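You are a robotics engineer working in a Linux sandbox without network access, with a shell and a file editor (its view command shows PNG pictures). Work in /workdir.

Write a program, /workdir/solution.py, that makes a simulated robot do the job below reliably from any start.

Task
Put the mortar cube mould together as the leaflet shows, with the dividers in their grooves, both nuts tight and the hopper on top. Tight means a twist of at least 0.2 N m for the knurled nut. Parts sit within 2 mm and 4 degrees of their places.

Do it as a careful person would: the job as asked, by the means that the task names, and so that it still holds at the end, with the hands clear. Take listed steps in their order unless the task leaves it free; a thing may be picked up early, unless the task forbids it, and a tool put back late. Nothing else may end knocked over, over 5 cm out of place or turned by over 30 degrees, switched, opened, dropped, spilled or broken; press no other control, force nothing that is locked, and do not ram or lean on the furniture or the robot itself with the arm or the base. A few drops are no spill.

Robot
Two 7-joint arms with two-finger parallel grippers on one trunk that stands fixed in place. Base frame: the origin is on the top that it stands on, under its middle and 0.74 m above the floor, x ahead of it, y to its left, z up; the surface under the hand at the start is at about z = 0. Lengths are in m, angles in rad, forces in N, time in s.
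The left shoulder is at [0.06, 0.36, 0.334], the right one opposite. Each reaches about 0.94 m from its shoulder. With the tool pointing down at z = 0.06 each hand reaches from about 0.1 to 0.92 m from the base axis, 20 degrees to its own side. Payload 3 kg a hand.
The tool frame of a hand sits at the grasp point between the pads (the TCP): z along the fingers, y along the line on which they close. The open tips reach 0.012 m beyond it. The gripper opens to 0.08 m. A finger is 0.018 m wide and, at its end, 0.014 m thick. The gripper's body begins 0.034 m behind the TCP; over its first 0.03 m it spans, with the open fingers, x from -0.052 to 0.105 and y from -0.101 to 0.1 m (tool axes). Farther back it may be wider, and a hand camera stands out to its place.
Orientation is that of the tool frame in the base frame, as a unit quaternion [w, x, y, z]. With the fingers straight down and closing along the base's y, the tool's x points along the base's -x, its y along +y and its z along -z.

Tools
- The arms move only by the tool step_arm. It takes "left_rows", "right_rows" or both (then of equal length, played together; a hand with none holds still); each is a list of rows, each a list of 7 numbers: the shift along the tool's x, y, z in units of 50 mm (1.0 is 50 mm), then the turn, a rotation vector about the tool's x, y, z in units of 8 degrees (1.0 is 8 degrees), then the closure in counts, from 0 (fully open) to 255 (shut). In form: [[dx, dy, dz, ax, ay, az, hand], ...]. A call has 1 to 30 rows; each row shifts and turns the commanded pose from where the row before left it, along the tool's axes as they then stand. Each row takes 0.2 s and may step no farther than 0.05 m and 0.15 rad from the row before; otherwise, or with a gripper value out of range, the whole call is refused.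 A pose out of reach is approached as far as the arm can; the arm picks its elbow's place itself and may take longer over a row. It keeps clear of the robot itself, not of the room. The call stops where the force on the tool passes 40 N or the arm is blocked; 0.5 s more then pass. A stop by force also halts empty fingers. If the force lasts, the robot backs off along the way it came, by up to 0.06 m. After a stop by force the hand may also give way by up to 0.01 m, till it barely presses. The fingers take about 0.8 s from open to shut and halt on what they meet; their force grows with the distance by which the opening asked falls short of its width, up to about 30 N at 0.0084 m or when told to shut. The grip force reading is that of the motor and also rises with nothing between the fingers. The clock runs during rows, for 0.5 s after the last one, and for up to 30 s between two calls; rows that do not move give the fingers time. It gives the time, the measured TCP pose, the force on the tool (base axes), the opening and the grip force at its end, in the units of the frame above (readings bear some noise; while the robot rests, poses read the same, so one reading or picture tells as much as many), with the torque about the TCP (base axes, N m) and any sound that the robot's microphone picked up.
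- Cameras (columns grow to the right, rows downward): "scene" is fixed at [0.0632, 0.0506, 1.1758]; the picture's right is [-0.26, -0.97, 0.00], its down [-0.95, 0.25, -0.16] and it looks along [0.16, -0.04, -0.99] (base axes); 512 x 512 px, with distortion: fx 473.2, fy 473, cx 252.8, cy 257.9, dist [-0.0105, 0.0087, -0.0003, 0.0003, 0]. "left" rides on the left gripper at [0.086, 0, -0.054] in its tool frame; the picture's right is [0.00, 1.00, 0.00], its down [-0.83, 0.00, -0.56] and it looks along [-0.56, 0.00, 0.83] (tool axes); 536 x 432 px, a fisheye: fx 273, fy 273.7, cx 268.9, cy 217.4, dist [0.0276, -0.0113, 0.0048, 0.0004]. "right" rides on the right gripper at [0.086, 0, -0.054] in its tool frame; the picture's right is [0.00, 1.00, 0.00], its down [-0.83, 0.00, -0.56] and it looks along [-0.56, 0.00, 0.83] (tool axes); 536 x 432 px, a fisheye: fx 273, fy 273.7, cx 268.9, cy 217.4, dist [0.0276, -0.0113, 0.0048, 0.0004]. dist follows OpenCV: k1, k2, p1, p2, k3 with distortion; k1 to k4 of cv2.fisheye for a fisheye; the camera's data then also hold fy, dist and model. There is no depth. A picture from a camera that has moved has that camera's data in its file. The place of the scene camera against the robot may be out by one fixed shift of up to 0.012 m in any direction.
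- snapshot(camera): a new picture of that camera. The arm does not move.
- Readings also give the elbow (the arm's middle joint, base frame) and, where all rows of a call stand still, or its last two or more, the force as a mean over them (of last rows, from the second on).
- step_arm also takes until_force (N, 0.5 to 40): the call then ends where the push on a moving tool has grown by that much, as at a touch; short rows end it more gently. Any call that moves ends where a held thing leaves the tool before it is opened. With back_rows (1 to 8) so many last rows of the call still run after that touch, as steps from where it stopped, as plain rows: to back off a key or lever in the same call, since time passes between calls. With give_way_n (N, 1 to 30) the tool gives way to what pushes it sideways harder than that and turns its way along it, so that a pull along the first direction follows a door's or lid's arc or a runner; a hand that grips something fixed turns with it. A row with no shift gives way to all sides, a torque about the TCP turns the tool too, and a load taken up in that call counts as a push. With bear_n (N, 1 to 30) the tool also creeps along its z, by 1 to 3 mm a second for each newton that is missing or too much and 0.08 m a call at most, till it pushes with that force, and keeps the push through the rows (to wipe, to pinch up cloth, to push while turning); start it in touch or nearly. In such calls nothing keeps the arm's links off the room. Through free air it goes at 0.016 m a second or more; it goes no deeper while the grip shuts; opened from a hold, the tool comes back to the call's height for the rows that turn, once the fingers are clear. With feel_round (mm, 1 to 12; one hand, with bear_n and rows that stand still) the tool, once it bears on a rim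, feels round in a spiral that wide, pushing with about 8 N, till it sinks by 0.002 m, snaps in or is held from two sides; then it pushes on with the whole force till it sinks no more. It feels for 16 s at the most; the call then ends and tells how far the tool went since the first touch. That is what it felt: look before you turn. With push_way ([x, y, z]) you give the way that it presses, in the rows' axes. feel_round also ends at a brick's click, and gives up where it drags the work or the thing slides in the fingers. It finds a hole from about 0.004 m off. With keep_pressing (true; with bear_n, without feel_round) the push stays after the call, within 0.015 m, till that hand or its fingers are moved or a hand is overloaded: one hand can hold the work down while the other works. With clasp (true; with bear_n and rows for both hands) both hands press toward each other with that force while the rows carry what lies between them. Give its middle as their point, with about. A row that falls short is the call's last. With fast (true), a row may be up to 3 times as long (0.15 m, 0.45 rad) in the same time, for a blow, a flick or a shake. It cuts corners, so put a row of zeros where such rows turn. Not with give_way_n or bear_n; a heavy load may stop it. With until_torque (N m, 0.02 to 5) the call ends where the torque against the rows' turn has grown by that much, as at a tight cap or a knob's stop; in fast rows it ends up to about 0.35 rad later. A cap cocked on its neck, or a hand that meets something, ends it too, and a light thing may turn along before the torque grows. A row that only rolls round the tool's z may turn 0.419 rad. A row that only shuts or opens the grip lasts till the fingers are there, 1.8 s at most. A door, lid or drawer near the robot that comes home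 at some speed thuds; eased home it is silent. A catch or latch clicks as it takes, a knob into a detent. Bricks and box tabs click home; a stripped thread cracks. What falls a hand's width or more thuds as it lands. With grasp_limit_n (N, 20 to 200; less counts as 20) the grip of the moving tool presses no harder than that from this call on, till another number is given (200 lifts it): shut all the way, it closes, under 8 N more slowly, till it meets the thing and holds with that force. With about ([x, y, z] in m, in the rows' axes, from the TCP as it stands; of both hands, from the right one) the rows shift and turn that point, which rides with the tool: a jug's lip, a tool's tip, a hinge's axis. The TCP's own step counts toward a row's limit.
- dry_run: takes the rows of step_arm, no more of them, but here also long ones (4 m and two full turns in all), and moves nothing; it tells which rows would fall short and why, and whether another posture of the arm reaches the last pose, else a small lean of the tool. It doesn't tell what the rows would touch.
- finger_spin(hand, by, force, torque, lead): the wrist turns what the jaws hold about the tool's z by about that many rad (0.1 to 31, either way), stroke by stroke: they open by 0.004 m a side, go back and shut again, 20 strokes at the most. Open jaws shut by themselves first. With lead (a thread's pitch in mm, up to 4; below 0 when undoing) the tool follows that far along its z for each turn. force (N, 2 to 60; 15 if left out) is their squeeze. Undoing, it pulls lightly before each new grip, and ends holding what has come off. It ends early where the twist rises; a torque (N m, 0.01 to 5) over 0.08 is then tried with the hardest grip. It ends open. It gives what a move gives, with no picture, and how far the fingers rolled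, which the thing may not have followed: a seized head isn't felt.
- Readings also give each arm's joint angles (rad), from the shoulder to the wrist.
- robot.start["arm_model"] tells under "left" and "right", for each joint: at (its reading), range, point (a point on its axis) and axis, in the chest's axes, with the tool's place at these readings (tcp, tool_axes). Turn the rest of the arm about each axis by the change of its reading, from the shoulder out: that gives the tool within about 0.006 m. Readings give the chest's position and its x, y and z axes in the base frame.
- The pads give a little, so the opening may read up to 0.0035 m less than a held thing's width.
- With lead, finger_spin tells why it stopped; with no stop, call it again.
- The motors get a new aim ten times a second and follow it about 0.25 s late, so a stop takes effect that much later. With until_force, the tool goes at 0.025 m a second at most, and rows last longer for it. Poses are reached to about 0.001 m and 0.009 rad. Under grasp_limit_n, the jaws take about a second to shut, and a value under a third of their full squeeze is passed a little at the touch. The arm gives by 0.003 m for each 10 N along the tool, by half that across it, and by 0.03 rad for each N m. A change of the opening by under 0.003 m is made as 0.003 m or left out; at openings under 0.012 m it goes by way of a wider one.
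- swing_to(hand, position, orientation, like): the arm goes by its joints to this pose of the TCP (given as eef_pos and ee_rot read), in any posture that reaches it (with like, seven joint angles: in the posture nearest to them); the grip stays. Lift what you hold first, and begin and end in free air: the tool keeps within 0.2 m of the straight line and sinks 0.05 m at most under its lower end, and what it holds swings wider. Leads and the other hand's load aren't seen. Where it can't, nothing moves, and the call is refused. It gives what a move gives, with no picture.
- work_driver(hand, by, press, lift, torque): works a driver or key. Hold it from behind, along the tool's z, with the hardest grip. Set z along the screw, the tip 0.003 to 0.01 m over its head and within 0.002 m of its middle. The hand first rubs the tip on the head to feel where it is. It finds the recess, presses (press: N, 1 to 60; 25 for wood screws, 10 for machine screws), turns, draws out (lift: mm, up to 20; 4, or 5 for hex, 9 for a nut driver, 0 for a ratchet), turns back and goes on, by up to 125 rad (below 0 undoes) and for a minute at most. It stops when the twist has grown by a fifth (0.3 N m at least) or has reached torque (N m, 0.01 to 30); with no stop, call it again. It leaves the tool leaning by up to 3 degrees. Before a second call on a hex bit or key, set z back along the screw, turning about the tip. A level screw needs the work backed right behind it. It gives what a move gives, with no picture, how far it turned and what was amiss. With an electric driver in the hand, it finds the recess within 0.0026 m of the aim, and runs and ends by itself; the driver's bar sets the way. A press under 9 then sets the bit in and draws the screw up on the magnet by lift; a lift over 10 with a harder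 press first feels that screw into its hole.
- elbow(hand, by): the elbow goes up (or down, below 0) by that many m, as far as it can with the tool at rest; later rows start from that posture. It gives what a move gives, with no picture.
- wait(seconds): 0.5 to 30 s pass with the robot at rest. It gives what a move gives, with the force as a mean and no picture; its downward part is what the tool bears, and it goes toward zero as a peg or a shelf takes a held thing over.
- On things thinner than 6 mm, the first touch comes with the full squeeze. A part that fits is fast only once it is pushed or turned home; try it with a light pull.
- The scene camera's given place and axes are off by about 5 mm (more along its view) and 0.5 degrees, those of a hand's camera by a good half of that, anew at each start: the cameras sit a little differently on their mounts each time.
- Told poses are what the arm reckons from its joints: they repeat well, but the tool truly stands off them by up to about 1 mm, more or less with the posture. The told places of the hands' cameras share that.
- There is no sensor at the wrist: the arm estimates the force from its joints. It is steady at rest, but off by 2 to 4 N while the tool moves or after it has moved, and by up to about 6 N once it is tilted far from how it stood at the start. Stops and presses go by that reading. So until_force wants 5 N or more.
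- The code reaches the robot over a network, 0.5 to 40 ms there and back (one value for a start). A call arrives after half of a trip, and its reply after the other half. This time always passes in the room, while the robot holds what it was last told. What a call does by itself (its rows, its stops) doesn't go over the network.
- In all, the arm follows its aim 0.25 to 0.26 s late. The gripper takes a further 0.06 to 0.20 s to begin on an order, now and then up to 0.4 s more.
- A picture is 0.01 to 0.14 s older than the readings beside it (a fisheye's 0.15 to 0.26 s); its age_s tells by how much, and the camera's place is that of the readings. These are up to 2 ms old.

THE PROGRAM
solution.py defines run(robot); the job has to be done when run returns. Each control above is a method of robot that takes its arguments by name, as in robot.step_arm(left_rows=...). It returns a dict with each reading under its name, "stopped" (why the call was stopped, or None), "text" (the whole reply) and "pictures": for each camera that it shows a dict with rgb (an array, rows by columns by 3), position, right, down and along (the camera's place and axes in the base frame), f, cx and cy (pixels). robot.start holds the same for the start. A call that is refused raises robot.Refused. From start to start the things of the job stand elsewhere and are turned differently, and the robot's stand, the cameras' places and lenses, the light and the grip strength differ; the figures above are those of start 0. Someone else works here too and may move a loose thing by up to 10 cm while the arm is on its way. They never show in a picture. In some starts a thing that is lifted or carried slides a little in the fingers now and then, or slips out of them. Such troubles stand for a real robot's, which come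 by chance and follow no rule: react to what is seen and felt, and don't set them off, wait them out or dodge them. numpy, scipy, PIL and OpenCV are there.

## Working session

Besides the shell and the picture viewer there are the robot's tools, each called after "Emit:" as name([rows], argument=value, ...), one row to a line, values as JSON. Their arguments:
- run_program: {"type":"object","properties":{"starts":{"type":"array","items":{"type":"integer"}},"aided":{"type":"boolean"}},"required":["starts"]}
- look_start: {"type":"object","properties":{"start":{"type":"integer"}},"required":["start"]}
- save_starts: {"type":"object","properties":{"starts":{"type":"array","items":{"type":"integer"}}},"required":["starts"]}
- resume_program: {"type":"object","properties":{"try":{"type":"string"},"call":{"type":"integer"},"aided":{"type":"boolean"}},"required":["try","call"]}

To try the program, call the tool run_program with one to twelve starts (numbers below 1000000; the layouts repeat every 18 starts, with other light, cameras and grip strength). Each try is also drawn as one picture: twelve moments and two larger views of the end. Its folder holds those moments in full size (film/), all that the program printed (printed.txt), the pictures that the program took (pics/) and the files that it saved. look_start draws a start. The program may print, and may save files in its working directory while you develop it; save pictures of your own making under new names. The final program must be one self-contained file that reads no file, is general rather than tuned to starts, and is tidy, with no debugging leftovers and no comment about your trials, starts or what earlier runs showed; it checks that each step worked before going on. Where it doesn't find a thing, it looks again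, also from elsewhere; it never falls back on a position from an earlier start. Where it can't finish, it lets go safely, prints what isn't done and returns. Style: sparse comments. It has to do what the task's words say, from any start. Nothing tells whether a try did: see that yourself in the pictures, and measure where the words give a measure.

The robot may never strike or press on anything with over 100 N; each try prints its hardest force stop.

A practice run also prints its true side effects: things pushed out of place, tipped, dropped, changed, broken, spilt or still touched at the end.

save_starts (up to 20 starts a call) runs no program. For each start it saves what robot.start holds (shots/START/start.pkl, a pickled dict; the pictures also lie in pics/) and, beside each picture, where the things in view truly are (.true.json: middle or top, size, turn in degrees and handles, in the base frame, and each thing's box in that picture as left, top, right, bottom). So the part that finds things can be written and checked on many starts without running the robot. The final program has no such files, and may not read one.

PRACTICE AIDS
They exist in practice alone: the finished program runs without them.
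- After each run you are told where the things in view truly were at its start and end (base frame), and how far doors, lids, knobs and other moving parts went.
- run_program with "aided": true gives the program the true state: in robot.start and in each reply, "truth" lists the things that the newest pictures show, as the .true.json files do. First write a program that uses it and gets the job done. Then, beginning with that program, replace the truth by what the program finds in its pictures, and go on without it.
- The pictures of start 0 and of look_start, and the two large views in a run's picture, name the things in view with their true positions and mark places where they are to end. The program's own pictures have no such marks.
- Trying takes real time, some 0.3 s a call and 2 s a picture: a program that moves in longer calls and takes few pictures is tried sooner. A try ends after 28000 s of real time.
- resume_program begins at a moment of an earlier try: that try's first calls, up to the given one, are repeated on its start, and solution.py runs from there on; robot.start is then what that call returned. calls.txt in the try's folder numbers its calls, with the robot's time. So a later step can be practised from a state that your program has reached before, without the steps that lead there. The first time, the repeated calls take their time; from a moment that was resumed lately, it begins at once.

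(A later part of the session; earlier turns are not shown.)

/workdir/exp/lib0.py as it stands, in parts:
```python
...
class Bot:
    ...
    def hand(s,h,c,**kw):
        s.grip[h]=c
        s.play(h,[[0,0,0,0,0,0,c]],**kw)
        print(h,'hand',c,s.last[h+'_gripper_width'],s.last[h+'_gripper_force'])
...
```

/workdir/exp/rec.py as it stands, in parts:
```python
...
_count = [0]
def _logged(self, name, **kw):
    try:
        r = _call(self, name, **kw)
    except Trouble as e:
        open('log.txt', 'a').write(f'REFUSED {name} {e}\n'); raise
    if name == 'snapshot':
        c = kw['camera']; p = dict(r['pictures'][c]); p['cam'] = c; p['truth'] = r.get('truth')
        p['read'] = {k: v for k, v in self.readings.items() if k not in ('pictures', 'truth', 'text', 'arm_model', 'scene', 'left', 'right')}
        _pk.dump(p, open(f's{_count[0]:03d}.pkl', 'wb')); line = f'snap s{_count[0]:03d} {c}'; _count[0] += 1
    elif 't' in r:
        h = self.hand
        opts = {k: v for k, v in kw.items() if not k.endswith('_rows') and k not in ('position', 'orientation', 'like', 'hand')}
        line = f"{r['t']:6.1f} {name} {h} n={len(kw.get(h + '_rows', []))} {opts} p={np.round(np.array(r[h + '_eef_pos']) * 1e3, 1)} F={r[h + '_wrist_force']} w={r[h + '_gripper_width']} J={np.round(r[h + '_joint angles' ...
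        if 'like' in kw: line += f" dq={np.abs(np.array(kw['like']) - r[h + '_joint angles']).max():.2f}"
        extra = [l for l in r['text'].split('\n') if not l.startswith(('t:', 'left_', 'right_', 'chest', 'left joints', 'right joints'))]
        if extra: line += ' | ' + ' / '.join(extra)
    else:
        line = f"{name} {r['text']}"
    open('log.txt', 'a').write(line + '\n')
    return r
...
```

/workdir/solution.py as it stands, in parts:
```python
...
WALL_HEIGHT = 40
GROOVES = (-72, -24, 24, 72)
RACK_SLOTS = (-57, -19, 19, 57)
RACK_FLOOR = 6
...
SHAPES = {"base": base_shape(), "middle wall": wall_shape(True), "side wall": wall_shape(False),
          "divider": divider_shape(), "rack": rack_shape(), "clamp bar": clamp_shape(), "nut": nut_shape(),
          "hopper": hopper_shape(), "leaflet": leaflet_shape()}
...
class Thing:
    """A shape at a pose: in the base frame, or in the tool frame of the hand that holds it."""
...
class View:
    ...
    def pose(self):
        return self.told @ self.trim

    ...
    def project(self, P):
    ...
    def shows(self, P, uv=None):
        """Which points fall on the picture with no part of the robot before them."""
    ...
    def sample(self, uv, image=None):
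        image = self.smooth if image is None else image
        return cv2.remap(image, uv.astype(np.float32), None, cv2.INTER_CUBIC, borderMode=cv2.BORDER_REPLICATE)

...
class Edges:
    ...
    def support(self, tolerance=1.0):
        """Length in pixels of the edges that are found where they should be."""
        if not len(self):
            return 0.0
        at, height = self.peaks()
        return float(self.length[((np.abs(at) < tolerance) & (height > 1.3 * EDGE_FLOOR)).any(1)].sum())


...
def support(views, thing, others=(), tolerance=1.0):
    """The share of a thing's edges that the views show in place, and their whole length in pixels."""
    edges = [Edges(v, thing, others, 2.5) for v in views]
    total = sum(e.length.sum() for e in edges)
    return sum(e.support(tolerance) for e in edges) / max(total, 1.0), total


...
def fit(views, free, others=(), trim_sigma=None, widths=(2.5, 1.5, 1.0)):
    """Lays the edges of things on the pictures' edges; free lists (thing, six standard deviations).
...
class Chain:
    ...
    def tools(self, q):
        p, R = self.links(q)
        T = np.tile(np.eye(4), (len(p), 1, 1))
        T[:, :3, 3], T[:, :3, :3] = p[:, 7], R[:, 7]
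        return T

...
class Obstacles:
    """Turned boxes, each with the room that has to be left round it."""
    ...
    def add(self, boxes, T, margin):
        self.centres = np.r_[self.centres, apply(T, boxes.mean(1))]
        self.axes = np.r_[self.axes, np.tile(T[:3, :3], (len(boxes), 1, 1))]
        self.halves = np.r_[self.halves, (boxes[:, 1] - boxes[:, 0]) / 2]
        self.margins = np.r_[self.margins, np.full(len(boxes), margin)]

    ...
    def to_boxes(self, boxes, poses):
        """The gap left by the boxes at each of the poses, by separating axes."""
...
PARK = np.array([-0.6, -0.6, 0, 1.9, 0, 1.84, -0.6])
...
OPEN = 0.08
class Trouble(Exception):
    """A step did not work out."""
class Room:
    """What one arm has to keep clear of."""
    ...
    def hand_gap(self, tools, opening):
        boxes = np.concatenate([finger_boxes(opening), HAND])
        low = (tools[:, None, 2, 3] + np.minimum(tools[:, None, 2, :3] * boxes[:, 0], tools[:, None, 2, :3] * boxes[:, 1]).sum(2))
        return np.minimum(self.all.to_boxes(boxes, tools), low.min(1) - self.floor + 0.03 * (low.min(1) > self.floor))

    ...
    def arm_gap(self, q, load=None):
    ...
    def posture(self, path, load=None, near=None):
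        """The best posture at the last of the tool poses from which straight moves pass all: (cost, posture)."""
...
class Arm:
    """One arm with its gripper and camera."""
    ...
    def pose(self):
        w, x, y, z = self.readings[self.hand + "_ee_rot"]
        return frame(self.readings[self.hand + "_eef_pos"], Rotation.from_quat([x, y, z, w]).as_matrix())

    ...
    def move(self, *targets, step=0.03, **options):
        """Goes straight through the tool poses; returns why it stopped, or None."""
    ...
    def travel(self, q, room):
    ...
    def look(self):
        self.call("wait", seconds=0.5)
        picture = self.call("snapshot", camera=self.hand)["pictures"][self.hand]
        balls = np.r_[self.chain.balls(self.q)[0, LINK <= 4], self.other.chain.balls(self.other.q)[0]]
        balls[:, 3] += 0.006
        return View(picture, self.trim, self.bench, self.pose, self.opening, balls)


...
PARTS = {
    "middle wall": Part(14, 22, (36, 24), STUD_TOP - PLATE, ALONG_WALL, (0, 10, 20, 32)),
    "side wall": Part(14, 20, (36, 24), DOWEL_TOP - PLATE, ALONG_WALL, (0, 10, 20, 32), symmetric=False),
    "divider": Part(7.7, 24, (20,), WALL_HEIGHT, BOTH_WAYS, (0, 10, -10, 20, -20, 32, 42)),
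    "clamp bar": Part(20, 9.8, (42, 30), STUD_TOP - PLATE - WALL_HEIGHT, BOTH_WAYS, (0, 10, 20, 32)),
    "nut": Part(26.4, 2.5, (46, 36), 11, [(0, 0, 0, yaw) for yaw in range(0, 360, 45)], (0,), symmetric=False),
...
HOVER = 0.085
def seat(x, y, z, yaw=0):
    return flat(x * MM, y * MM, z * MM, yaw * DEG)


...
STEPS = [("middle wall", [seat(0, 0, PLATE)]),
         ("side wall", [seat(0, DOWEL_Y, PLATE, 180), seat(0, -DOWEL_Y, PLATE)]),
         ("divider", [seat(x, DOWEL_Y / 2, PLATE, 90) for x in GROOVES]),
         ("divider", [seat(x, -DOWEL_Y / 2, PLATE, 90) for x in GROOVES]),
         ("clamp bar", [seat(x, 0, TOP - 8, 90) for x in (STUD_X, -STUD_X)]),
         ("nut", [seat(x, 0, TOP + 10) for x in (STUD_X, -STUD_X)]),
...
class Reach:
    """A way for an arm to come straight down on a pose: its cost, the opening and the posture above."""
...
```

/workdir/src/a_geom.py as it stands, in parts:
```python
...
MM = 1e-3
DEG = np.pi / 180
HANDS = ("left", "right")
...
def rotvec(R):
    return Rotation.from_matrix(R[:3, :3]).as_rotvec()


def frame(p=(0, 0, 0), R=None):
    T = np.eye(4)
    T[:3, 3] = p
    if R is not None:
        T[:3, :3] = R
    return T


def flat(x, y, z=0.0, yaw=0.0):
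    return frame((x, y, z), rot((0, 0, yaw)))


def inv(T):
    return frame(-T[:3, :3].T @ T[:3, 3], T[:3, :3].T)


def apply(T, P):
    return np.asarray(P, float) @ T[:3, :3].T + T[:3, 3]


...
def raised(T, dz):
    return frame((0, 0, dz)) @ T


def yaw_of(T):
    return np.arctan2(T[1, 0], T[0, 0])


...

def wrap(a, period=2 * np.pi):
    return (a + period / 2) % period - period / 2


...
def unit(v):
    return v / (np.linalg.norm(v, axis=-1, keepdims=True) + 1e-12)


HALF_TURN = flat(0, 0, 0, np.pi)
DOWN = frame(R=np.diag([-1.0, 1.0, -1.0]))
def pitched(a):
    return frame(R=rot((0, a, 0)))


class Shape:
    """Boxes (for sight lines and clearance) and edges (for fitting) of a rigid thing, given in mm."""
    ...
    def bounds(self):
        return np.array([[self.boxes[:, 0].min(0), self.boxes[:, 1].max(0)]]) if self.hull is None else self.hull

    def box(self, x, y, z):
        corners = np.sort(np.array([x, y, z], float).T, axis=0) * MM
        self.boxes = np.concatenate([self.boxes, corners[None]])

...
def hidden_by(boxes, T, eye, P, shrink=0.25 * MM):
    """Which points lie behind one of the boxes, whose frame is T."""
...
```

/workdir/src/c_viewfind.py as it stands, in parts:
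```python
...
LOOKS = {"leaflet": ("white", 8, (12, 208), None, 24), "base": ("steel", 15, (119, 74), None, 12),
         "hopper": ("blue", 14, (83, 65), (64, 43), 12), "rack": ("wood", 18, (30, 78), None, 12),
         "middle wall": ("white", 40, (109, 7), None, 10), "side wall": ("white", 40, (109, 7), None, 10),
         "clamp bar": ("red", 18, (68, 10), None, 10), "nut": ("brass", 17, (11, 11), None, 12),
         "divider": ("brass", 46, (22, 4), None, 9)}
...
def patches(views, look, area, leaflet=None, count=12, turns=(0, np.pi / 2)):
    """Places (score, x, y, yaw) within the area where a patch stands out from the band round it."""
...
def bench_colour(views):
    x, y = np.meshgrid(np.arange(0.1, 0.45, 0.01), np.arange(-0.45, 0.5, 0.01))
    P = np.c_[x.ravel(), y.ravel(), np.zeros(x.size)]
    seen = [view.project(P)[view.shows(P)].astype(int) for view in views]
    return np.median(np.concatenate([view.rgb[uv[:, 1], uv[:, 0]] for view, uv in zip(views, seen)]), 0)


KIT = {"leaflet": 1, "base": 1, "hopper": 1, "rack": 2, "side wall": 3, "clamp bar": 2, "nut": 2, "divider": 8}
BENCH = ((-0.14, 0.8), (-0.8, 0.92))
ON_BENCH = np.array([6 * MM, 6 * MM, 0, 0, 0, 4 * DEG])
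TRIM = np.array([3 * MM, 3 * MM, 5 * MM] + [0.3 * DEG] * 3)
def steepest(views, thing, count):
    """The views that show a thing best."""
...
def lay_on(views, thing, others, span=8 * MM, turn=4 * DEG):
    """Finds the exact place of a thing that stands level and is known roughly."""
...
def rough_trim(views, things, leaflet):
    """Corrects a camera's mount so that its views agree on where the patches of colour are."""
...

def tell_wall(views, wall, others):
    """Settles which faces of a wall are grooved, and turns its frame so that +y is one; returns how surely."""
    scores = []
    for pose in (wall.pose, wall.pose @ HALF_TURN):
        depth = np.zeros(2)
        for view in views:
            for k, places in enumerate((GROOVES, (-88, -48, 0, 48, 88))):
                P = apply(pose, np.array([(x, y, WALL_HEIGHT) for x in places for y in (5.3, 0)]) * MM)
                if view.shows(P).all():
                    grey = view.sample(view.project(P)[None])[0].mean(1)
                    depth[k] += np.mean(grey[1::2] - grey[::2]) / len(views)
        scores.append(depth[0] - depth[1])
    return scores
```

```bash
cd /workdir && python - <<'E'
s=open('src/a_geom.py').read()
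s=s.replace('''    def box(self, x, y, z):''','''    def extent(self):
        return np.array([[self.boxes[:, 0].min(0), self.boxes[:, 1].max(0)]])

    def join(self, other, T):
        """Takes in another shape whose frame T lies square to this one's."""
        self.boxes = np.concatenate([self.boxes, np.sort(apply(T, other.boxes), axis=1)])
        self.points = np.vstack([self.points, apply(T, other.points)])
        self.tangents = np.vstack([self.tangents, other.tangents @ T[:3, :3].T])
        self.edge_ids = np.r_[self.edge_ids, other.edge_ids + self.edge_ids.max(initial=-1) + 1]
        self.radii = np.r_[self.radii, other.radii]

    def box(self, x, y, z):''')
s=s.replace("        return np.array([[self.boxes[:, 0].min(0), self.boxes[:, 1].max(0)]]) if self.hull is None else self.hull","        return self.extent() if self.hull is None else self.hull")
s=s.replace('''def wrap(''','''def levelled(T, z):
    return flat(*T[:2, 3], z, yaw_of(T))


def wrap(''')
open('src/a_geom.py','w').write(s)

s=open('src/c_viewfind.py').read()
a=s.index('def tell_wall(')
s=s[:a]+'''def tell_wall(views, wall):
    """How plainly the +y and the -y face of a wall show grooves."""
    depth = np.zeros(2)
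    for (side, y), view in itertools.product(enumerate((5.3, -5.3)), views):
        for sign, places in ((1, GROOVES), (-1, (-86, -48, 0, 48, 86))):
            P = apply(view.place(wall), np.array([(x, v, WALL_HEIGHT) for x in places for v in (y, 0)]) * MM)
            grey = view.sample(view.project(P)[None])[0].mean(1)
            seen = view.shows(P).reshape(-1, 2).all(1)
            if seen.any():
                depth[side] += sign * np.mean((grey[1::2] - grey[::2])[seen]) / len(views)
    return depth


def label_contrast(views, base, others):
    """How much the middle of the base's -y face outshines its flanks, as a weighted sum over the views."""
    x = np.arange(-70, 71, 2.0)
    P = apply(base, np.array([(u, -75, z) for z in (6, 8, 10) for u in x]) * MM)
    middle, flanks = np.tile(np.abs(x) < 33, 3), np.tile(np.abs(x) > 41, 3)
    total = 0.0
    for view in views:
        sight = view.eye - P.mean(0)
        weight = -unit(sight) @ base[:3, 1] / np.linalg.norm(sight)
        seen = view.shows(P)
        for other in others:
            seen &= ~hidden_by(other.shape.boxes, other.pose, view.eye, P)
        if weight > 0.8 and seen.mean() > 0.8:
            grey = view.sample(view.project(P)[None])[0].mean(1)
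            total += weight ** 2 * (np.log(grey[middle & seen].mean() / grey[flanks & seen].mean()) - 0.05)
    return total


def overlap(a, b):
    if {a.kind, b.kind} == {"divider", "rack"}:
        return False
    other = Obstacles()
    other.add(b.shape.extent() * (1, 1, 10), levelled(b.pose, 0), 0)
    return other.to_boxes(a.shape.extent() * (1, 1, 10), levelled(a.pose, 0)[None])[0] < -3 * MM


def spot(kind, views, area, things, count):
    """Up to count things of a kind that stand in the area, apart from the things known."""
    leaflet = next((t for t in things if t.kind == "leaflet"), None)
    slots = [t.pose @ frame((0, y * MM, RACK_FLOOR * MM)) for t in things if t.kind == "rack" for y in RACK_SLOTS]
    found = []
    for score, x, y, yaw in patches(views, LOOKS[kind], area, leaflet, 3 * count + 6,
                                    (0, 0.7 if kind == "leaflet" else np.pi / 2)):
        thing = Thing(kind, flat(x, y, 0, yaw))
        if kind == "leaflet":
            thing.pose = thing.pose @ frame((-0.012, 0, 0))
        if kind == "divider":
            thing.pose = next((T for T in slots if np.linalg.norm(T[:2, 3] - (x, y)) < 0.014), thing.pose)
        if score > 0.45 and len(found) < count and not any(overlap(thing, t) for t in things + found if t is not leaflet):
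            found.append(thing)
    return found
'''
s=s.replace('"rack": 2, "side wall": 3,','"rack": 2, "middle wall": 3,')
open('src/c_viewfind.py','w').write(s)
E
cat > src/g_job.py <<'E'


# ---------------------------------------------------------------- the job

SURVEY = [(0.28, 0.60, 34), (0.42, 0.42, 10), (0.45, 0.10, 10), (0.26, 0.12, 34)]
IN_HAND = np.array([2 * MM, 0.6 * MM, 2 * MM, 0.3 * DEG, 2 * DEG, 0.3 * DEG])
IN_VIEW = np.array([2 * MM, 2 * MM, 1 * MM, 0.25 * DEG, 0.25 * DEG, 0.7 * DEG])
IN_PLAY = np.array([0.3 * MM, 0.3 * MM, 0, 0, 0, 0.15 * DEG])


class Plan:
    """Which arm takes which thing how, and to which seat."""

    def __init__(self, cost, arm, thing, grasp, pick, seat, put):
        self.cost, self.arm, self.thing, self.grasp = cost, arm, thing, grasp
        self.pick, self.seat, self.put = pick, seat, put


class Job:
    def __init__(self, robot):
        readings = dict(robot.start)
        self.arms = [Arm(robot, readings, hand) for hand in HANDS]
        self.arms[0].other, self.arms[1].other = self.arms[::-1]
        self.things = []
        self.floor = 0.27

    def all(self, kind):
        return [t for t in self.things if t.kind == kind]

    @property
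    def base(self):
        return self.all("base")[0]

    def room(self, arm, without=None, parked=True):
        return Room(arm, [t for t in self.things if t is not without], self.floor, PARK if parked else None)

    def park(self, arm):
        arm.travel(PARK, self.room(arm, parked=False))

    def go(self, arm, q):
        self.park(arm.other)
        arm.travel(q, self.room(arm, parked=False))

    def bring(self, arm, tool):
        """Takes the hand to a pose in free air, if it can get there."""
        room = self.room(arm)
        q = room.posture([tool], arm.load, arm.q)[1]
        if q is None or room.hand_gap(tool[None], arm.opening)[0] < 0.01:
            return False
        self.go(arm, q)
        return True

    # ------------------------------------------------------------ looking round

    def survey(self):
        for arm in self.arms:
            arm.move(raised(arm.aim, max(0.0, 0.36 - arm.aim[2, 3])))
        views = {arm: [] for arm in self.arms}
        for arm in self.arms:
            side = np.sign(arm.chain.shoulder[1])
            for x, y, pitch in SURVEY:
                if self.bring(arm, flat(x, side * y, 0.34) @ DOWN @ pitched(pitch * DEG)):
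                    views[arm].append(arm.look())
            arm.bench[:] = bench_colour(views[arm])
        self.count(sum(views.values(), []))
        self.floor = 0.0
        for arm in self.arms[::-1]:
            views[arm] += self.spin_views(arm)
        every = sum(views.values(), [])
        for arm in self.arms:
            rough_trim(views[arm], [t for t in self.things if t.kind not in ("leaflet", "rack", "hopper")],
                       self.all("leaflet")[0])
        self.things = []
        self.count(every)
        for arm in self.arms:
            copies = [Thing(t.kind, t.pose) for t in self.things]
            fit(views[arm], [(t, ON_BENCH) for t in copies if t.kind != "leaflet"], copies, TRIM, (2, 1.5, 1, 1))
        for thing in self.things:
            lay_on(steepest(every, thing, 3), thing, self.things, 2 * MM, 2 * DEG)
        self.sort_walls(every)
        others = [t for t in self.things if t is not self.base]
        if label_contrast(every, self.base.pose @ HALF_TURN, others) > label_contrast(every, self.base.pose, others):
            self.base.pose = self.base.pose @ HALF_TURN

    def count(self, views):
        for kind, number in KIT.items():
            for thing in spot(kind, views, BENCH, self.things, number - len(self.all(kind))):
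                self.things.append(thing)
                lay_on(steepest(views, thing, 3), thing, self.things, 0.02 if kind == "leaflet" else 3 * MM, 3 * DEG)

    def spin_views(self, arm):
        """Pictures from beside the base with only the last joint turned, which show how the camera is mounted."""
        base, room = self.base.pose, self.room(arm)
        out = base[:3, 1] * np.sign(base[:2, 1] @ (arm.chain.shoulder[:2] / 3 - base[:2, 3]))
        for centre in (base[:3, 3] + 0.13 * out, base[:3, 3] + 0.08 * out, base[:3, 3], (0.3, 0, 0)):
            q = room.posture([flat(*centre[:2], 0.19) @ DOWN], near=arm.q)[1]
            if q is None:
                continue
            postures = np.c_[np.tile(q[:6], (13, 1)), np.linspace(-2.25, 2.25, 13)]
            if min(room.arm_gap(postures).min(), room.hand_gap(arm.chain.tools(postures), OPEN).min()) > 0.01:
                views = []
                for q in postures[::4] if arm.q[6] < 0 else postures[::-4]:
                    self.go(arm, q)
                    views.append(arm.look())
                return views
        return []

    def sort_walls(self, views):
        walls = self.all("middle wall")
        grooves = [tell_wall(steepest(views, wall, 3), wall) for wall in walls]
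        middle = np.argmax([g.min() / max(g.max(), 1) for g in grooves])
        for k, wall in enumerate(walls):
            if k != middle:
                wall.kind, wall.shape = "side wall", SHAPES["side wall"]
                wall.pose = wall.pose if grooves[k][0] > grooves[k][1] else wall.pose @ HALF_TURN

    # ------------------------------------------------------------ planning

    def plan(self, kind, seats):
        part, best = PARTS[kind], None
        twins = [flat(0, 0, 0, k * np.pi / 4) for k in range(8)] if kind == "nut" else part.twins
        puts = {}
        for extra, grasp in part.grasps:
            for thing, arm in itertools.product([t for t in self.all(kind) if t.seat is None], self.arms):
                if best and extra > best.cost - 0.3:
                    return best
                room = self.room(arm, thing)
                pick = Reach(room, kind, thing.pose, grasp, HOVER)
                if not np.isfinite(pick.cost) or best and extra + pick.cost > best.cost:
                    continue
                for (i, place), (j, twin) in itertools.product(enumerate(seats), enumerate(twins)):
                    key = arm, id(grasp), i, j
                    if key not in puts:
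                        puts[key] = Reach(room, kind, self.base.pose @ place @ twin, grasp, part.mouth + 0.035)
                    cost = extra + pick.cost + puts[key].cost
                    if cost < (best.cost if best else np.inf):
                        best = Plan(cost, arm, thing, grasp, pick, place @ twin, puts[key])
        return best

    # ------------------------------------------------------------ taking

    def confirm(self, view, thing):
        lay_on([view], thing, self.things, 4 * MM, 3 * DEG)
        share, length = support([view], thing, self.things)
        return share > 0.4

    def take(self, plan):
        arm, thing, part = plan.arm, plan.thing, PARTS[plan.thing.kind]
        self.go(arm, plan.pick.q)
        arm.grip(plan.pick.opening)
        for height in (0.025, 0.0):
            if not self.confirm(arm.look(), thing):
                raise Trouble(f"the {thing.kind} is not where it was")
            if arm.move(raised(thing.pose @ plan.grasp, height), until_force=9):
                raise Trouble(f"the hand met something on its way down to the {thing.kind}")
        self.confirm(arm.look(), thing)
        grip = inv(arm.pose) @ thing.pose
        arm.grip(0)
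        if abs(arm.opening - part.width) > 3 * MM:
            raise Trouble(f"the fingers missed the {thing.kind}")
        nominal = inv(plan.grasp)
        thing.pose = nominal @ frame(apply(inv(nominal), grip[:3, 3]) * (1, 0, 1))
        thing.hand, arm.held = arm, thing
        self.feel(arm.look(), thing)
        arm.move(raised(arm.aim, HOVER))

    def feel(self, view, thing):
        """Finds how a held thing lies in the fingers."""
        fit([view], [(thing, IN_HAND)], self.things, widths=(3, 2, 1.5, 1))
        return support([view], thing, self.things)

    # ------------------------------------------------------------ putting in

    def mould(self):
        shape = Shape()
        for thing in self.things:
            if thing is self.base or thing.seat is not None:
                shape.join(thing.shape, inv(self.base.pose) @ thing.pose)
        return Thing("mould", self.base.pose, shape)

    def move_mould(self, pose):
        shift = pose @ inv(self.base.pose)
        for thing in self.things:
            if thing is self.base or thing.seat is not None:
                thing.pose = shift @ thing.pose

    def sight(self, view, kind, place):
        """Where a view shows a seat to be."""
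        mould = self.mould()
        loose = [t for t in self.things if t is not self.base and t.seat is None]
        fit([view], [(mould, IN_VIEW)], loose, widths=(4, 2.5, 1.5, 1))
        self.move_mould(levelled(mould.pose, 0))
        self.seen = support([view], mould, loose), mould.pose
        if kind != "divider":
            return mould.pose @ place
        shift = mould.pose @ inv(self.base.pose)
        copies = {t: Thing(t.kind, shift @ t.pose) for t in self.things if t is self.base or t.seat is not None}
        ends = []
        for wall, copy in copies.items():
            if "wall" in wall.kind and wall.seat[1, 3] * place[1, 3] >= 0:
                copy.pose = mould.pose @ wall.seat
                fit([view], [(copy, IN_PLAY)], loose + list(copies.values()), widths=(1.5, 1))
                end = (place[0, 3], place[1, 3] + np.sign(wall.seat[1, 3] - place[1, 3]) * 23 * MM, place[2, 3])
                ends.append(apply(inv(place) @ inv(mould.pose) @ copy.pose @ inv(wall.seat), end))
        (x0, y0, _), (x1, y1, _) = ends
        return mould.pose @ place @ flat((x0 + x1) / 2, (y0 + y1) / 2, 0, np.arctan((y1 - y0) / (x1 - x0)))

    def line_up(self, arm, place):
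        """The tool pose that would seat the held thing."""
        view = arm.look()
        self.feel(view, arm.held)
        return self.sight(view, arm.held.kind, place) @ inv(arm.held.pose)

    def put_in(self, plan):
        arm, thing, part = plan.arm, plan.thing, PARTS[plan.thing.kind]
        self.go(arm, plan.put.q)
        arm.move(raised(self.line_up(arm, plan.seat), part.mouth + 0.01), until_force=9)
        arm.move(raised(self.line_up(arm, plan.seat), part.mouth + 0.003), until_force=9)
        for attempt in range(6):
            home = self.line_up(arm, plan.seat)
            arm.move(raised(home, part.mouth - 0.004), step=0.002, until_force=7)
            if arm.pose[2, 3] - home[2, 3] < part.mouth - 0.002:
                arm.move(raised(home, -0.003), step=0.005, until_force=15)
            if arm.pose[2, 3] - home[2, 3] < 1.5 * MM:
                break
            self.line_up(arm, plan.seat)
            arm.move(raised(home, part.mouth + 0.003))
        else:
            raise Trouble(f"the {thing.kind} does not go in")
        self.line_up(arm, plan.seat)
        arm.grip(plan.put.opening)
        thing.hand = arm.held = None
        thing.pose, thing.seat = self.base.pose @ plan.seat, plan.seat
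        arm.move(raised(arm.aim, 0.07))
        self.sight(arm.look(), None, plan.seat)

    def assemble(self):
        for kind, seats in STEPS:
            seats = list(seats)
            while seats:
                plan = self.plan(kind, seats)
                if plan is None:
                    raise Trouble(f"no way to take the {kind}")
                self.take(plan)
                self.put_in(plan)
                seats = [s for s in seats if np.linalg.norm(s[:3, 3] - plan.seat[:3, 3]) > MM]


def run(robot):
    job = Job(robot)
    job.survey()
    job.assemble()
E
cat > exp/rec2.py <<'E'

def _log(*a): print(*a,file=open('log.txt','a'))
def _six(T): return f'{np.round(T[:3,3]*1e3,2)} {np.round(rotvec(T)/DEG,2)}'
def _wrap(cls,name,after):
    f=getattr(cls,name)
    def g(self,*a,**k):
        t0=_tm.process_time(); r=f(self,*a,**k); after(self,r,_tm.process_time()-t0,*a); return r
    setattr(cls,name,g)
_job=[None]; _grasp=[None]
def _state(job): return ({a.hand:(a.trim.copy(),a.bench.copy()) for a in job.arms},[(t.kind,t.pose,t.hand and t.hand.hand,t.seat) for t in job.things])
_init=Job.__init__
def _i(self,robot): _init(self,robot); _job[0]=self
Job.__init__=_i
_look=Arm.look
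def _lk(self):
    _pk.dump(_state(_job[0]),open(f'w{_count[0]:03d}.pkl','wb')); return _look(self)
Arm.look=_lk
def _sv(job,r,dt):
    _pk.dump(_state(job),open('survey.pkl','wb'))
    for a in job.arms: _log('# trim',a.hand,_six(a.trim))
    _log('# things',len(job.things),f'cpu {dt:.0f}')
_wrap(Job,'survey',_sv)
def _pl(job,p,dt,kind,*a):
    if p: _grasp[0]=p.grasp
    _log('## plan',kind,p and (p.arm.hand,round(p.cost,1),p.thing.xy,'grasp',_six(p.grasp@inv(DOWN)),'seat',p.seat is not None and _six(p.seat)),f'cpu {dt:.0f}')
_wrap(Job,'plan',_pl)
_wrap(Job,'confirm',lambda job,r,dt,v,t:_log('# confirm',t.kind,r,_six(t.pose),np.round(support([v],t,job.things),2)))
_wrap(Job,'feel',lambda job,r,dt,v,t:_log('# feel',t.kind,_six(_grasp[0]@t.pose),np.round(support([v],t,job.things),2)))
_wrap(Job,'sight',lambda job,r,dt,v,k,p:_log('# sight',np.round(job.seen[0],2),_six(job.seen[1]),'seat off',_six(inv(job.seen[1]@p)@r)))
_wrap(Job,'line_up',lambda job,r,dt,arm,p:_log('# part in seat frame',_six(inv(r@arm.held.pose)@arm.pose@arm.held.pose),f'cpu {dt:.1f}'))
E
python - <<'E'
s=open('/workdir/exp/rec.py').read()
s=s.replace("""p={np.round(np.array(r[h + '_eef_pos']) * 1e3, 1)} F={r[h + '_wrist_force']} w={r[h + '_gripper_width']} J={np.round(r[h + '_joint angles'], 2)}\"""","""p={np.round(np.array(r[h + '_eef_pos']) * 1e3, 1)} F={r[h + '_wrist_force']} w={r[h + '_gripper_width']}\"""")
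s=s.replace("""line += f" dq=""","""line += f" J={np.round(r[h + '_joint angles'], 2)} dq=""")
open('/workdir/exp/rec.py','w').write(s)
E
cat > mk.sh <<'E'
#!/bin/sh
cd /workdir; cat src/*.py exp/rec.py exp/rec2.py "$@" > solution.py; python -m pyflakes solution.py 2>/dev/null | head; python -m py_compile solution.py
E
chmod +x mk.sh; ./mk.sh
```

```text
(no output)
```

Emit:
run_program(starts=[16,14,12,5])

```text
start 16: the program crashed; ended at 166 s after 138 calls; force stops 0; side effects: none; picture: runs/009_start16/film.png
truly, at the start (base frame, m): mould base middle [0.419, 0.074, 0.038], turned -106.0 degrees; mould middle wall middle [0.171, 0.08, 0.02], turned 8.0 degrees; mould side wall middle [0.579, 0.444, 0.02], turned -13.0 degrees; mould side wall middle [0.173, -0.122, 0.02], turned 97.0 degrees; mould divider middle [0.417, 0.42, 0.026], turned -113.0 degrees; mould divider middle [0.403, 0.385, 0.026], turned -113.0 degrees; mould divider middle [0.388, 0.35, 0.026], turned -113.0 degrees; mould divider middle [0.373, 0.315, 0.026], turned -113.0 degrees; clamp bar middle [0.598, 0.344, 0.009], turned 100.0 degrees; mould divider middle [0.312, -0.078, 0.026], turned -104.0 degrees; mould divider middle [0.303, -0.115, 0.026], turned -104.0 degrees; mould divider middle [0.294, -0.152, 0.026], turned -104.0 degrees; mould divider middle [0.285, -0.189, 0.026], turned -104.0 degrees; clamp bar middle [0.247, 0.236, 0.009], turned -57.0 degrees; filling hopper middle [0.434, -0.174, 0.02], turned -95.0 degrees; knurled nut middle [0.563, 0.529, 0.009], turned 11.0 degrees
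truly, at the end (base frame, m): mould base middle [0.419, 0.074, 0.038], turned -106.0 degrees; mould middle wall middle [0.419, 0.075, 0.035], turned -106.0 degrees; mould side wall middle [0.579, 0.444, 0.02], turned -13.0 degrees; mould side wall middle [0.368, 0.089, 0.035], turned -106.0 degrees; clamp bar middle [0.598, 0.344, 0.009], turned 100.0 degrees; mould divider middle [0.312, -0.078, 0.026], turned -104.0 degrees; mould divider middle [0.303, -0.115, 0.026], turned -104.0 degrees; mould divider middle [0.294, -0.152, 0.026], turned -104.0 degrees; mould divider middle [0.285, -0.189, 0.026], turned -104.0 degrees; clamp bar middle [0.247, 0.236, 0.009], turned -57.0 degrees; filling hopper middle [0.434, -0.174, 0.02], turned -95.0 degrees; knurled nut middle [0.563, 0.529, 0.009], turned 11.0 degrees; knurled nut middle [0.278, 0.334, 0.009], turned -166.0 degrees; divider holder middle [0.299, -0.134, 0.009], turned -104.0 degrees; leaflet middle [0.669, -0.052, 0.133], turned -104.0 degrees
Traceback (most recent call last):
  File "solution.py", line 1477, in run
    job.assemble()
    ~~~~~~~~~~~~^^
  File "solution.py", line 1468, in assemble
    raise Trouble(f"no way to take the {kind}")
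<run_path>.Trouble: no way to take the side wall

start 14: the program crashed; ended at 174 s after 142 calls; force stops 0; side effects: none; picture: runs/009_start14/film.png
truly, at the start (base frame, m): mould base middle [0.402, 0.063, 0.038], turned -107.0 degrees; mould middle wall middle [0.248, 0.124, 0.02], turned -99.0 degrees; mould side wall middle [0.483, 0.486, 0.02], turned -174.0 degrees; mould side wall middle [0.093, 0.079, 0.02], turned 79.0 degrees; mould divider middle [0.37, 0.356, 0.026], turned -111.0 degrees; mould divider middle [0.356, 0.32, 0.026], turned -111.0 degrees; mould divider middle [0.343, 0.285, 0.026], turned -111.0 degrees; mould divider middle [0.329, 0.249, 0.026], turned -111.0 degrees; clamp bar middle [0.245, 0.42, 0.009], turned 171.0 degrees; mould divider middle [0.278, -0.135, 0.026], turned -109.0 degrees; mould divider middle [0.266, -0.171, 0.026], turned -109.0 degrees; mould divider middle [0.253, -0.206, 0.026], turned -109.0 degrees; mould divider middle [0.24, -0.242, 0.026], turned -109.0 degrees; clamp bar middle [0.503, 0.231, 0.009], turned 67.0 degrees; filling hopper middle [0.415, -0.239, 0.02], turned 49.0 degrees; knurled nut middle [0.538, 0.303, 0.009], turned 129.0 degrees
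truly, at the end (base frame, m): mould base middle [0.402, 0.063, 0.038], turned -107.0 degrees; mould middle wall middle [0.402, 0.063, 0.035], turned -107.0 degrees; mould side wall middle [0.35, 0.079, 0.035], turned -107.0 degrees; mould side wall middle [0.093, 0.079, 0.02], turned 79.0 degrees; mould divider middle [0.37, 0.356, 0.026], turned -111.0 degrees; mould divider middle [0.356, 0.32, 0.026], turned -111.0 degrees; mould divider middle [0.343, 0.285, 0.026], turned -111.0 degrees; mould divider middle [0.329, 0.249, 0.026], turned -111.0 degrees; clamp bar middle [0.245, 0.42, 0.009], turned 171.0 degrees; mould divider middle [0.278, -0.135, 0.026], turned -109.0 degrees; mould divider middle [0.266, -0.171, 0.026], turned -109.0 degrees; mould divider middle [0.253, -0.206, 0.026], turned -109.0 degrees; mould divider middle [0.24, -0.242, 0.026], turned -109.0 degrees; clamp bar middle [0.503, 0.231, 0.009], turned 67.0 degrees; filling hopper middle [0.415, -0.239, 0.02], turned 49.0 degrees; knurled nut middle [0.538, 0.303, 0.009], turned 129.0 degrees
Traceback (most recent call last):
  File "solution.py", line 1477, in run
    job.assemble()
    ~~~~~~~~~~~~^^
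  File "solution.py", line 1469, in assemble
    self.take(plan)
    ~~~~~~~~~^^^^^^
  File "solution.py", line 1374, in take
    self.go(arm, plan.pick.q)
    ~~~~~~~^^^^^^^^^^^^^^^^^^
  File "solution.py", line 1267, in go
    arm.travel(q, self.room(arm, parked=False))
    ~~~~~~~~~~^^^^^^^^^^^^^^^^^^^^^^^^^^^^^^^^^
  File "solution.py", line 1150, in travel
    raise Trouble(f"no free way for the {self.hand} arm")
<run_path>.Trouble: no free way for the right arm

start 12: the program crashed; ended at 533 s after 458 calls; force stops 1, the hardest at 42 N; side effects: gang divider03 is still touched; gang mould leaflet is still touched; picture: runs/009_start12/film.png
truly, at the start (base frame, m): mould base middle [0.391, 0.224, 0.038], turned -86.0 degrees; mould middle wall middle [0.251, 0.217, 0.02], turned 89.0 degrees; mould side wall middle [0.171, 0.563, 0.02], turned 133.0 degrees; mould side wall middle [0.221, -0.16, 0.02], turned 98.0 degrees; mould divider middle [0.37, 0.508, 0.026], turned -97.0 degrees; mould divider middle [0.365, 0.47, 0.026], turned -97.0 degrees; mould divider middle [0.36, 0.433, 0.026], turned -97.0 degrees; mould divider middle [0.355, 0.395, 0.026], turned -97.0 degrees; clamp bar middle [0.129, 0.222, 0.009], turned -86.0 degrees; mould divider middle [0.313, 0.022, 0.026], turned -86.0 degrees; mould divider middle [0.316, -0.015, 0.026], turned -86.0 degrees; mould divider middle [0.319, -0.053, 0.026], turned -86.0 degrees; mould divider middle [0.322, -0.091, 0.026], turned -86.0 degrees; clamp bar middle [0.523, 0.518, 0.009], turned -143.0 degrees; filling hopper middle [0.508, -0.116, 0.02], turned -170.0 degrees; knurled nut middle [0.448, 0.418, 0.009], turned -78.0 degrees
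truly, at the end (base frame, m): mould base middle [0.391, 0.224, 0.038], turned -86.0 degrees; mould middle wall middle [0.392, 0.224, 0.035], turned 94.0 degrees; mould side wall middle [0.337, 0.221, 0.035], turned -86.0 degrees; mould side wall middle [0.446, 0.227, 0.035], turned 94.0 degrees; mould divider middle [0.369, 0.15, 0.035], turned -87.0 degrees; mould divider middle [0.365, 0.198, 0.035], turned -87.0 degrees; mould divider middle [0.364, 0.246, 0.035], turned -87.0 degrees; mould divider middle [0.586, 0.33, 0.079], turned -46.0 degrees; clamp bar middle [0.129, 0.222, 0.009], turned -86.0 degrees; mould divider middle [0.417, 0.249, 0.035], turned 93.0 degrees; mould divider middle [0.414, 0.298, 0.035], turned 94.0 degrees; mould divider middle [0.42, 0.202, 0.035], turned -86.0 degrees; mould divider middle [0.423, 0.154, 0.035], turned -87.0 degrees; clamp bar middle [0.523, 0.518, 0.009], turned -143.0 degrees; filling hopper middle [0.508, -0.116, 0.02], turned -170.0 degrees; knurled nut middle [0.448, 0.418, 0.009], turned -78.0 degrees
Traceback (most recent call last):
  File "solution.py", line 1477, in run
    job.assemble()
    ~~~~~~~~~~~~^^
  File "solution.py", line 1470, in assemble
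    self.put_in(plan)
    ~~~~~~~~~~~^^^^^^
  File "solution.py", line 1445, in put_in
    home = self.line_up(arm, plan.seat)
  File "solution.py", line 1512, in g
    t0=_tm.process_time(); r=f(self,*a,**k); after(self,r,_tm.process_time()-t0,*a); return r
                             ~^^^^^^^^^^^^^
  File "solution.py", line 1437, in line_up
    return self.sight(view, arm.held.kind, place) @ inv(arm.held.pose)
           ~~~~~~~~~~^^^^^^^^^^^^^^^^^^^^^^^^^^^^
  File "solution.py", line 1512, in g
    t0=_tm.process_time(); r=f(self,*a,**k); after(self,r,_tm.process_time()-t0,*a); return r
                                             ~~~~~^^^^^^^^^^^^^^^^^^^^^^^^^^^^^^^^^
  File "solution.py", line 1534, in <lambda>
    _wrap(Job,'sight',lambda job,r,dt,v,k,p:_log('# sight',np.round(job.seen[0],2),_six(job.seen[1]),'seat off',_six(inv(job.seen[1]@p)@r)))
                                                                                   ~~~~^^^^^^^^^^^^^
  File "solution.py", line 1508, in _six
    def _six(T): return f'{np.round(T[:3,3]*1e3,2)} {np.round(rotvec(T)/DEG,2)}'
                                                              ~~~~~~^^^
  File "solution.py", line 22, in rotvec
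    return Rotation.from_matrix(R[:3, :3]).as_rotvec()
           ~~~~~~~~~~~~~~~~~~~~^^^^^^^^^^^
  File "scipy/spatial/transform/_rotation.pyx", line 1143, in scipy.spatial.transform._rotation.Rotation.from_matrix
ValueError: Non-positive determinant (left-handed or null coordinate frame) in rotation matrix 0: [[ 68.65 692.53  -0.  ]
 [ -5.62 -56.73   0.  ]
 [ -0.    -0.     0.83]].

start 5: the program crashed; ended at 190 s after 155 calls; force stops 0; side effects: gang side1 is still touched; picture: runs/009_start5/film.png
truly, at the start (base frame, m): mould base middle [0.356, 0.031, 0.038], turned 101.0 degrees; mould middle wall middle [0.239, 0.007, 0.02], turned -76.0 degrees; mould side wall middle [0.138, 0.113, 0.02], turned -95.0 degrees; mould side wall middle [0.128, -0.173, 0.02], turned 105.0 degrees; mould divider middle [0.233, 0.336, 0.026], turned -76.0 degrees; mould divider middle [0.242, 0.299, 0.026], turned -76.0 degrees; mould divider middle [0.252, 0.262, 0.026], turned -76.0 degrees; mould divider middle [0.261, 0.226, 0.026], turned -76.0 degrees; clamp bar middle [0.404, 0.266, 0.009], turned -65.0 degrees; mould divider middle [0.303, -0.161, 0.026], turned -44.0 degrees; mould divider middle [0.33, -0.188, 0.026], turned -44.0 degrees; mould divider middle [0.357, -0.214, 0.026], turned -44.0 degrees; mould divider middle [0.384, -0.241, 0.026], turned -44.0 degrees; clamp bar middle [0.537, 0.384, 0.009], turned 23.0 degrees; filling hopper middle [0.526, -0.235, 0.02], turned 10.0 degrees; knurled nut middle [0.455, 0.202, 0.009], turned 76.0 degrees
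truly, at the end (base frame, m): mould base middle [0.356, 0.031, 0.038], turned 101.0 degrees; mould middle wall middle [0.357, 0.031, 0.035], turned -79.0 degrees; mould side wall middle [0.409, 0.042, 0.035], turned 101.0 degrees; mould side wall middle [0.128, -0.173, 0.106], turned 105.0 degrees; mould divider middle [0.233, 0.336, 0.026], turned -76.0 degrees; mould divider middle [0.242, 0.299, 0.026], turned -76.0 degrees; mould divider middle [0.252, 0.262, 0.026], turned -76.0 degrees; mould divider middle [0.261, 0.226, 0.026], turned -76.0 degrees; clamp bar middle [0.404, 0.266, 0.009], turned -65.0 degrees; mould divider middle [0.303, -0.161, 0.026], turned -44.0 degrees; mould divider middle [0.33, -0.188, 0.026], turned -44.0 degrees; mould divider middle [0.357, -0.214, 0.026], turned -44.0 degrees; mould divider middle [0.384, -0.241, 0.026], turned -44.0 degrees; clamp bar middle [0.537, 0.384, 0.009], turned 23.0 degrees; filling hopper middle [0.526, -0.235, 0.02], turned 10.0 degrees; knurled nut middle [0.455, 0.202, 0.009], turned 76.0 degrees
Traceback (most recent call last):
  File "solution.py", line 1477, in run
    job.assemble()
    ~~~~~~~~~~~~^^
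  File "solution.py", line 1470, in assemble
    self.put_in(plan)
    ~~~~~~~~~~~^^^^^^
  File "solution.py", line 1441, in put_in
    self.go(arm, plan.put.q)
    ~~~~~~~^^^^^^^^^^^^^^^^^
  File "solution.py", line 1267, in go
    arm.travel(q, self.room(arm, parked=False))
    ~~~~~~~~~~^^^^^^^^^^^^^^^^^^^^^^^^^^^^^^^^^
  File "solution.py", line 1150, in travel
    raise Trouble(f"no free way for the {self.hand} arm")
<run_path>.Trouble: no free way for the left arm
```

```bash
cd /workdir && ls && ls src exp tmp | head -100 && wc -l src/*.py
```

```text
__pycache__
exp
mk.sh
pics
runs
shots
solution.py
src
start0
tmp
exp:
dev.py
dims.py
e1.py
e2.py
e3.py
e4.py
e5.py
e6.py
lib0.py
mos.py
rec.py
rec2.py
shapes_dev.py
t_cal.py
t_e4.py
t_find.py
t_kin.py
t_mast.py
t_plan.py
zoom.py

src:
a_geom.py
b_shapes.py
c_view.py
c_viewfind.py
d_arm.py
e_robot.py
f_plan.py
g_job.py

tmp:
cal0.pkl
col.py
dbg.py
lab.py
leaf.py
lst.py
m.png
m0.png
m1.png
m2.png
mont.py
o1
o2
scene0.pkl
scene1.pkl
scene10.pkl
scene11.pkl
scene12.pkl
scene13.pkl
scene14.pkl
scene15.pkl
scene16.pkl
scene17.pkl
scene2.pkl
scene3.pkl
scene4.pkl
scene5.pkl
scene7.pkl
scene8.pkl
scene9.pkl
v.py
w.py
  177 src/a_geom.py
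  140 src/b_shapes.py
  238 src/c_view.py
  212 src/c_viewfind.py
  152 src/d_arm.py
  240 src/e_robot.py
   66 src/f_plan.py
  252 src/g_job.py
 1477 total
```

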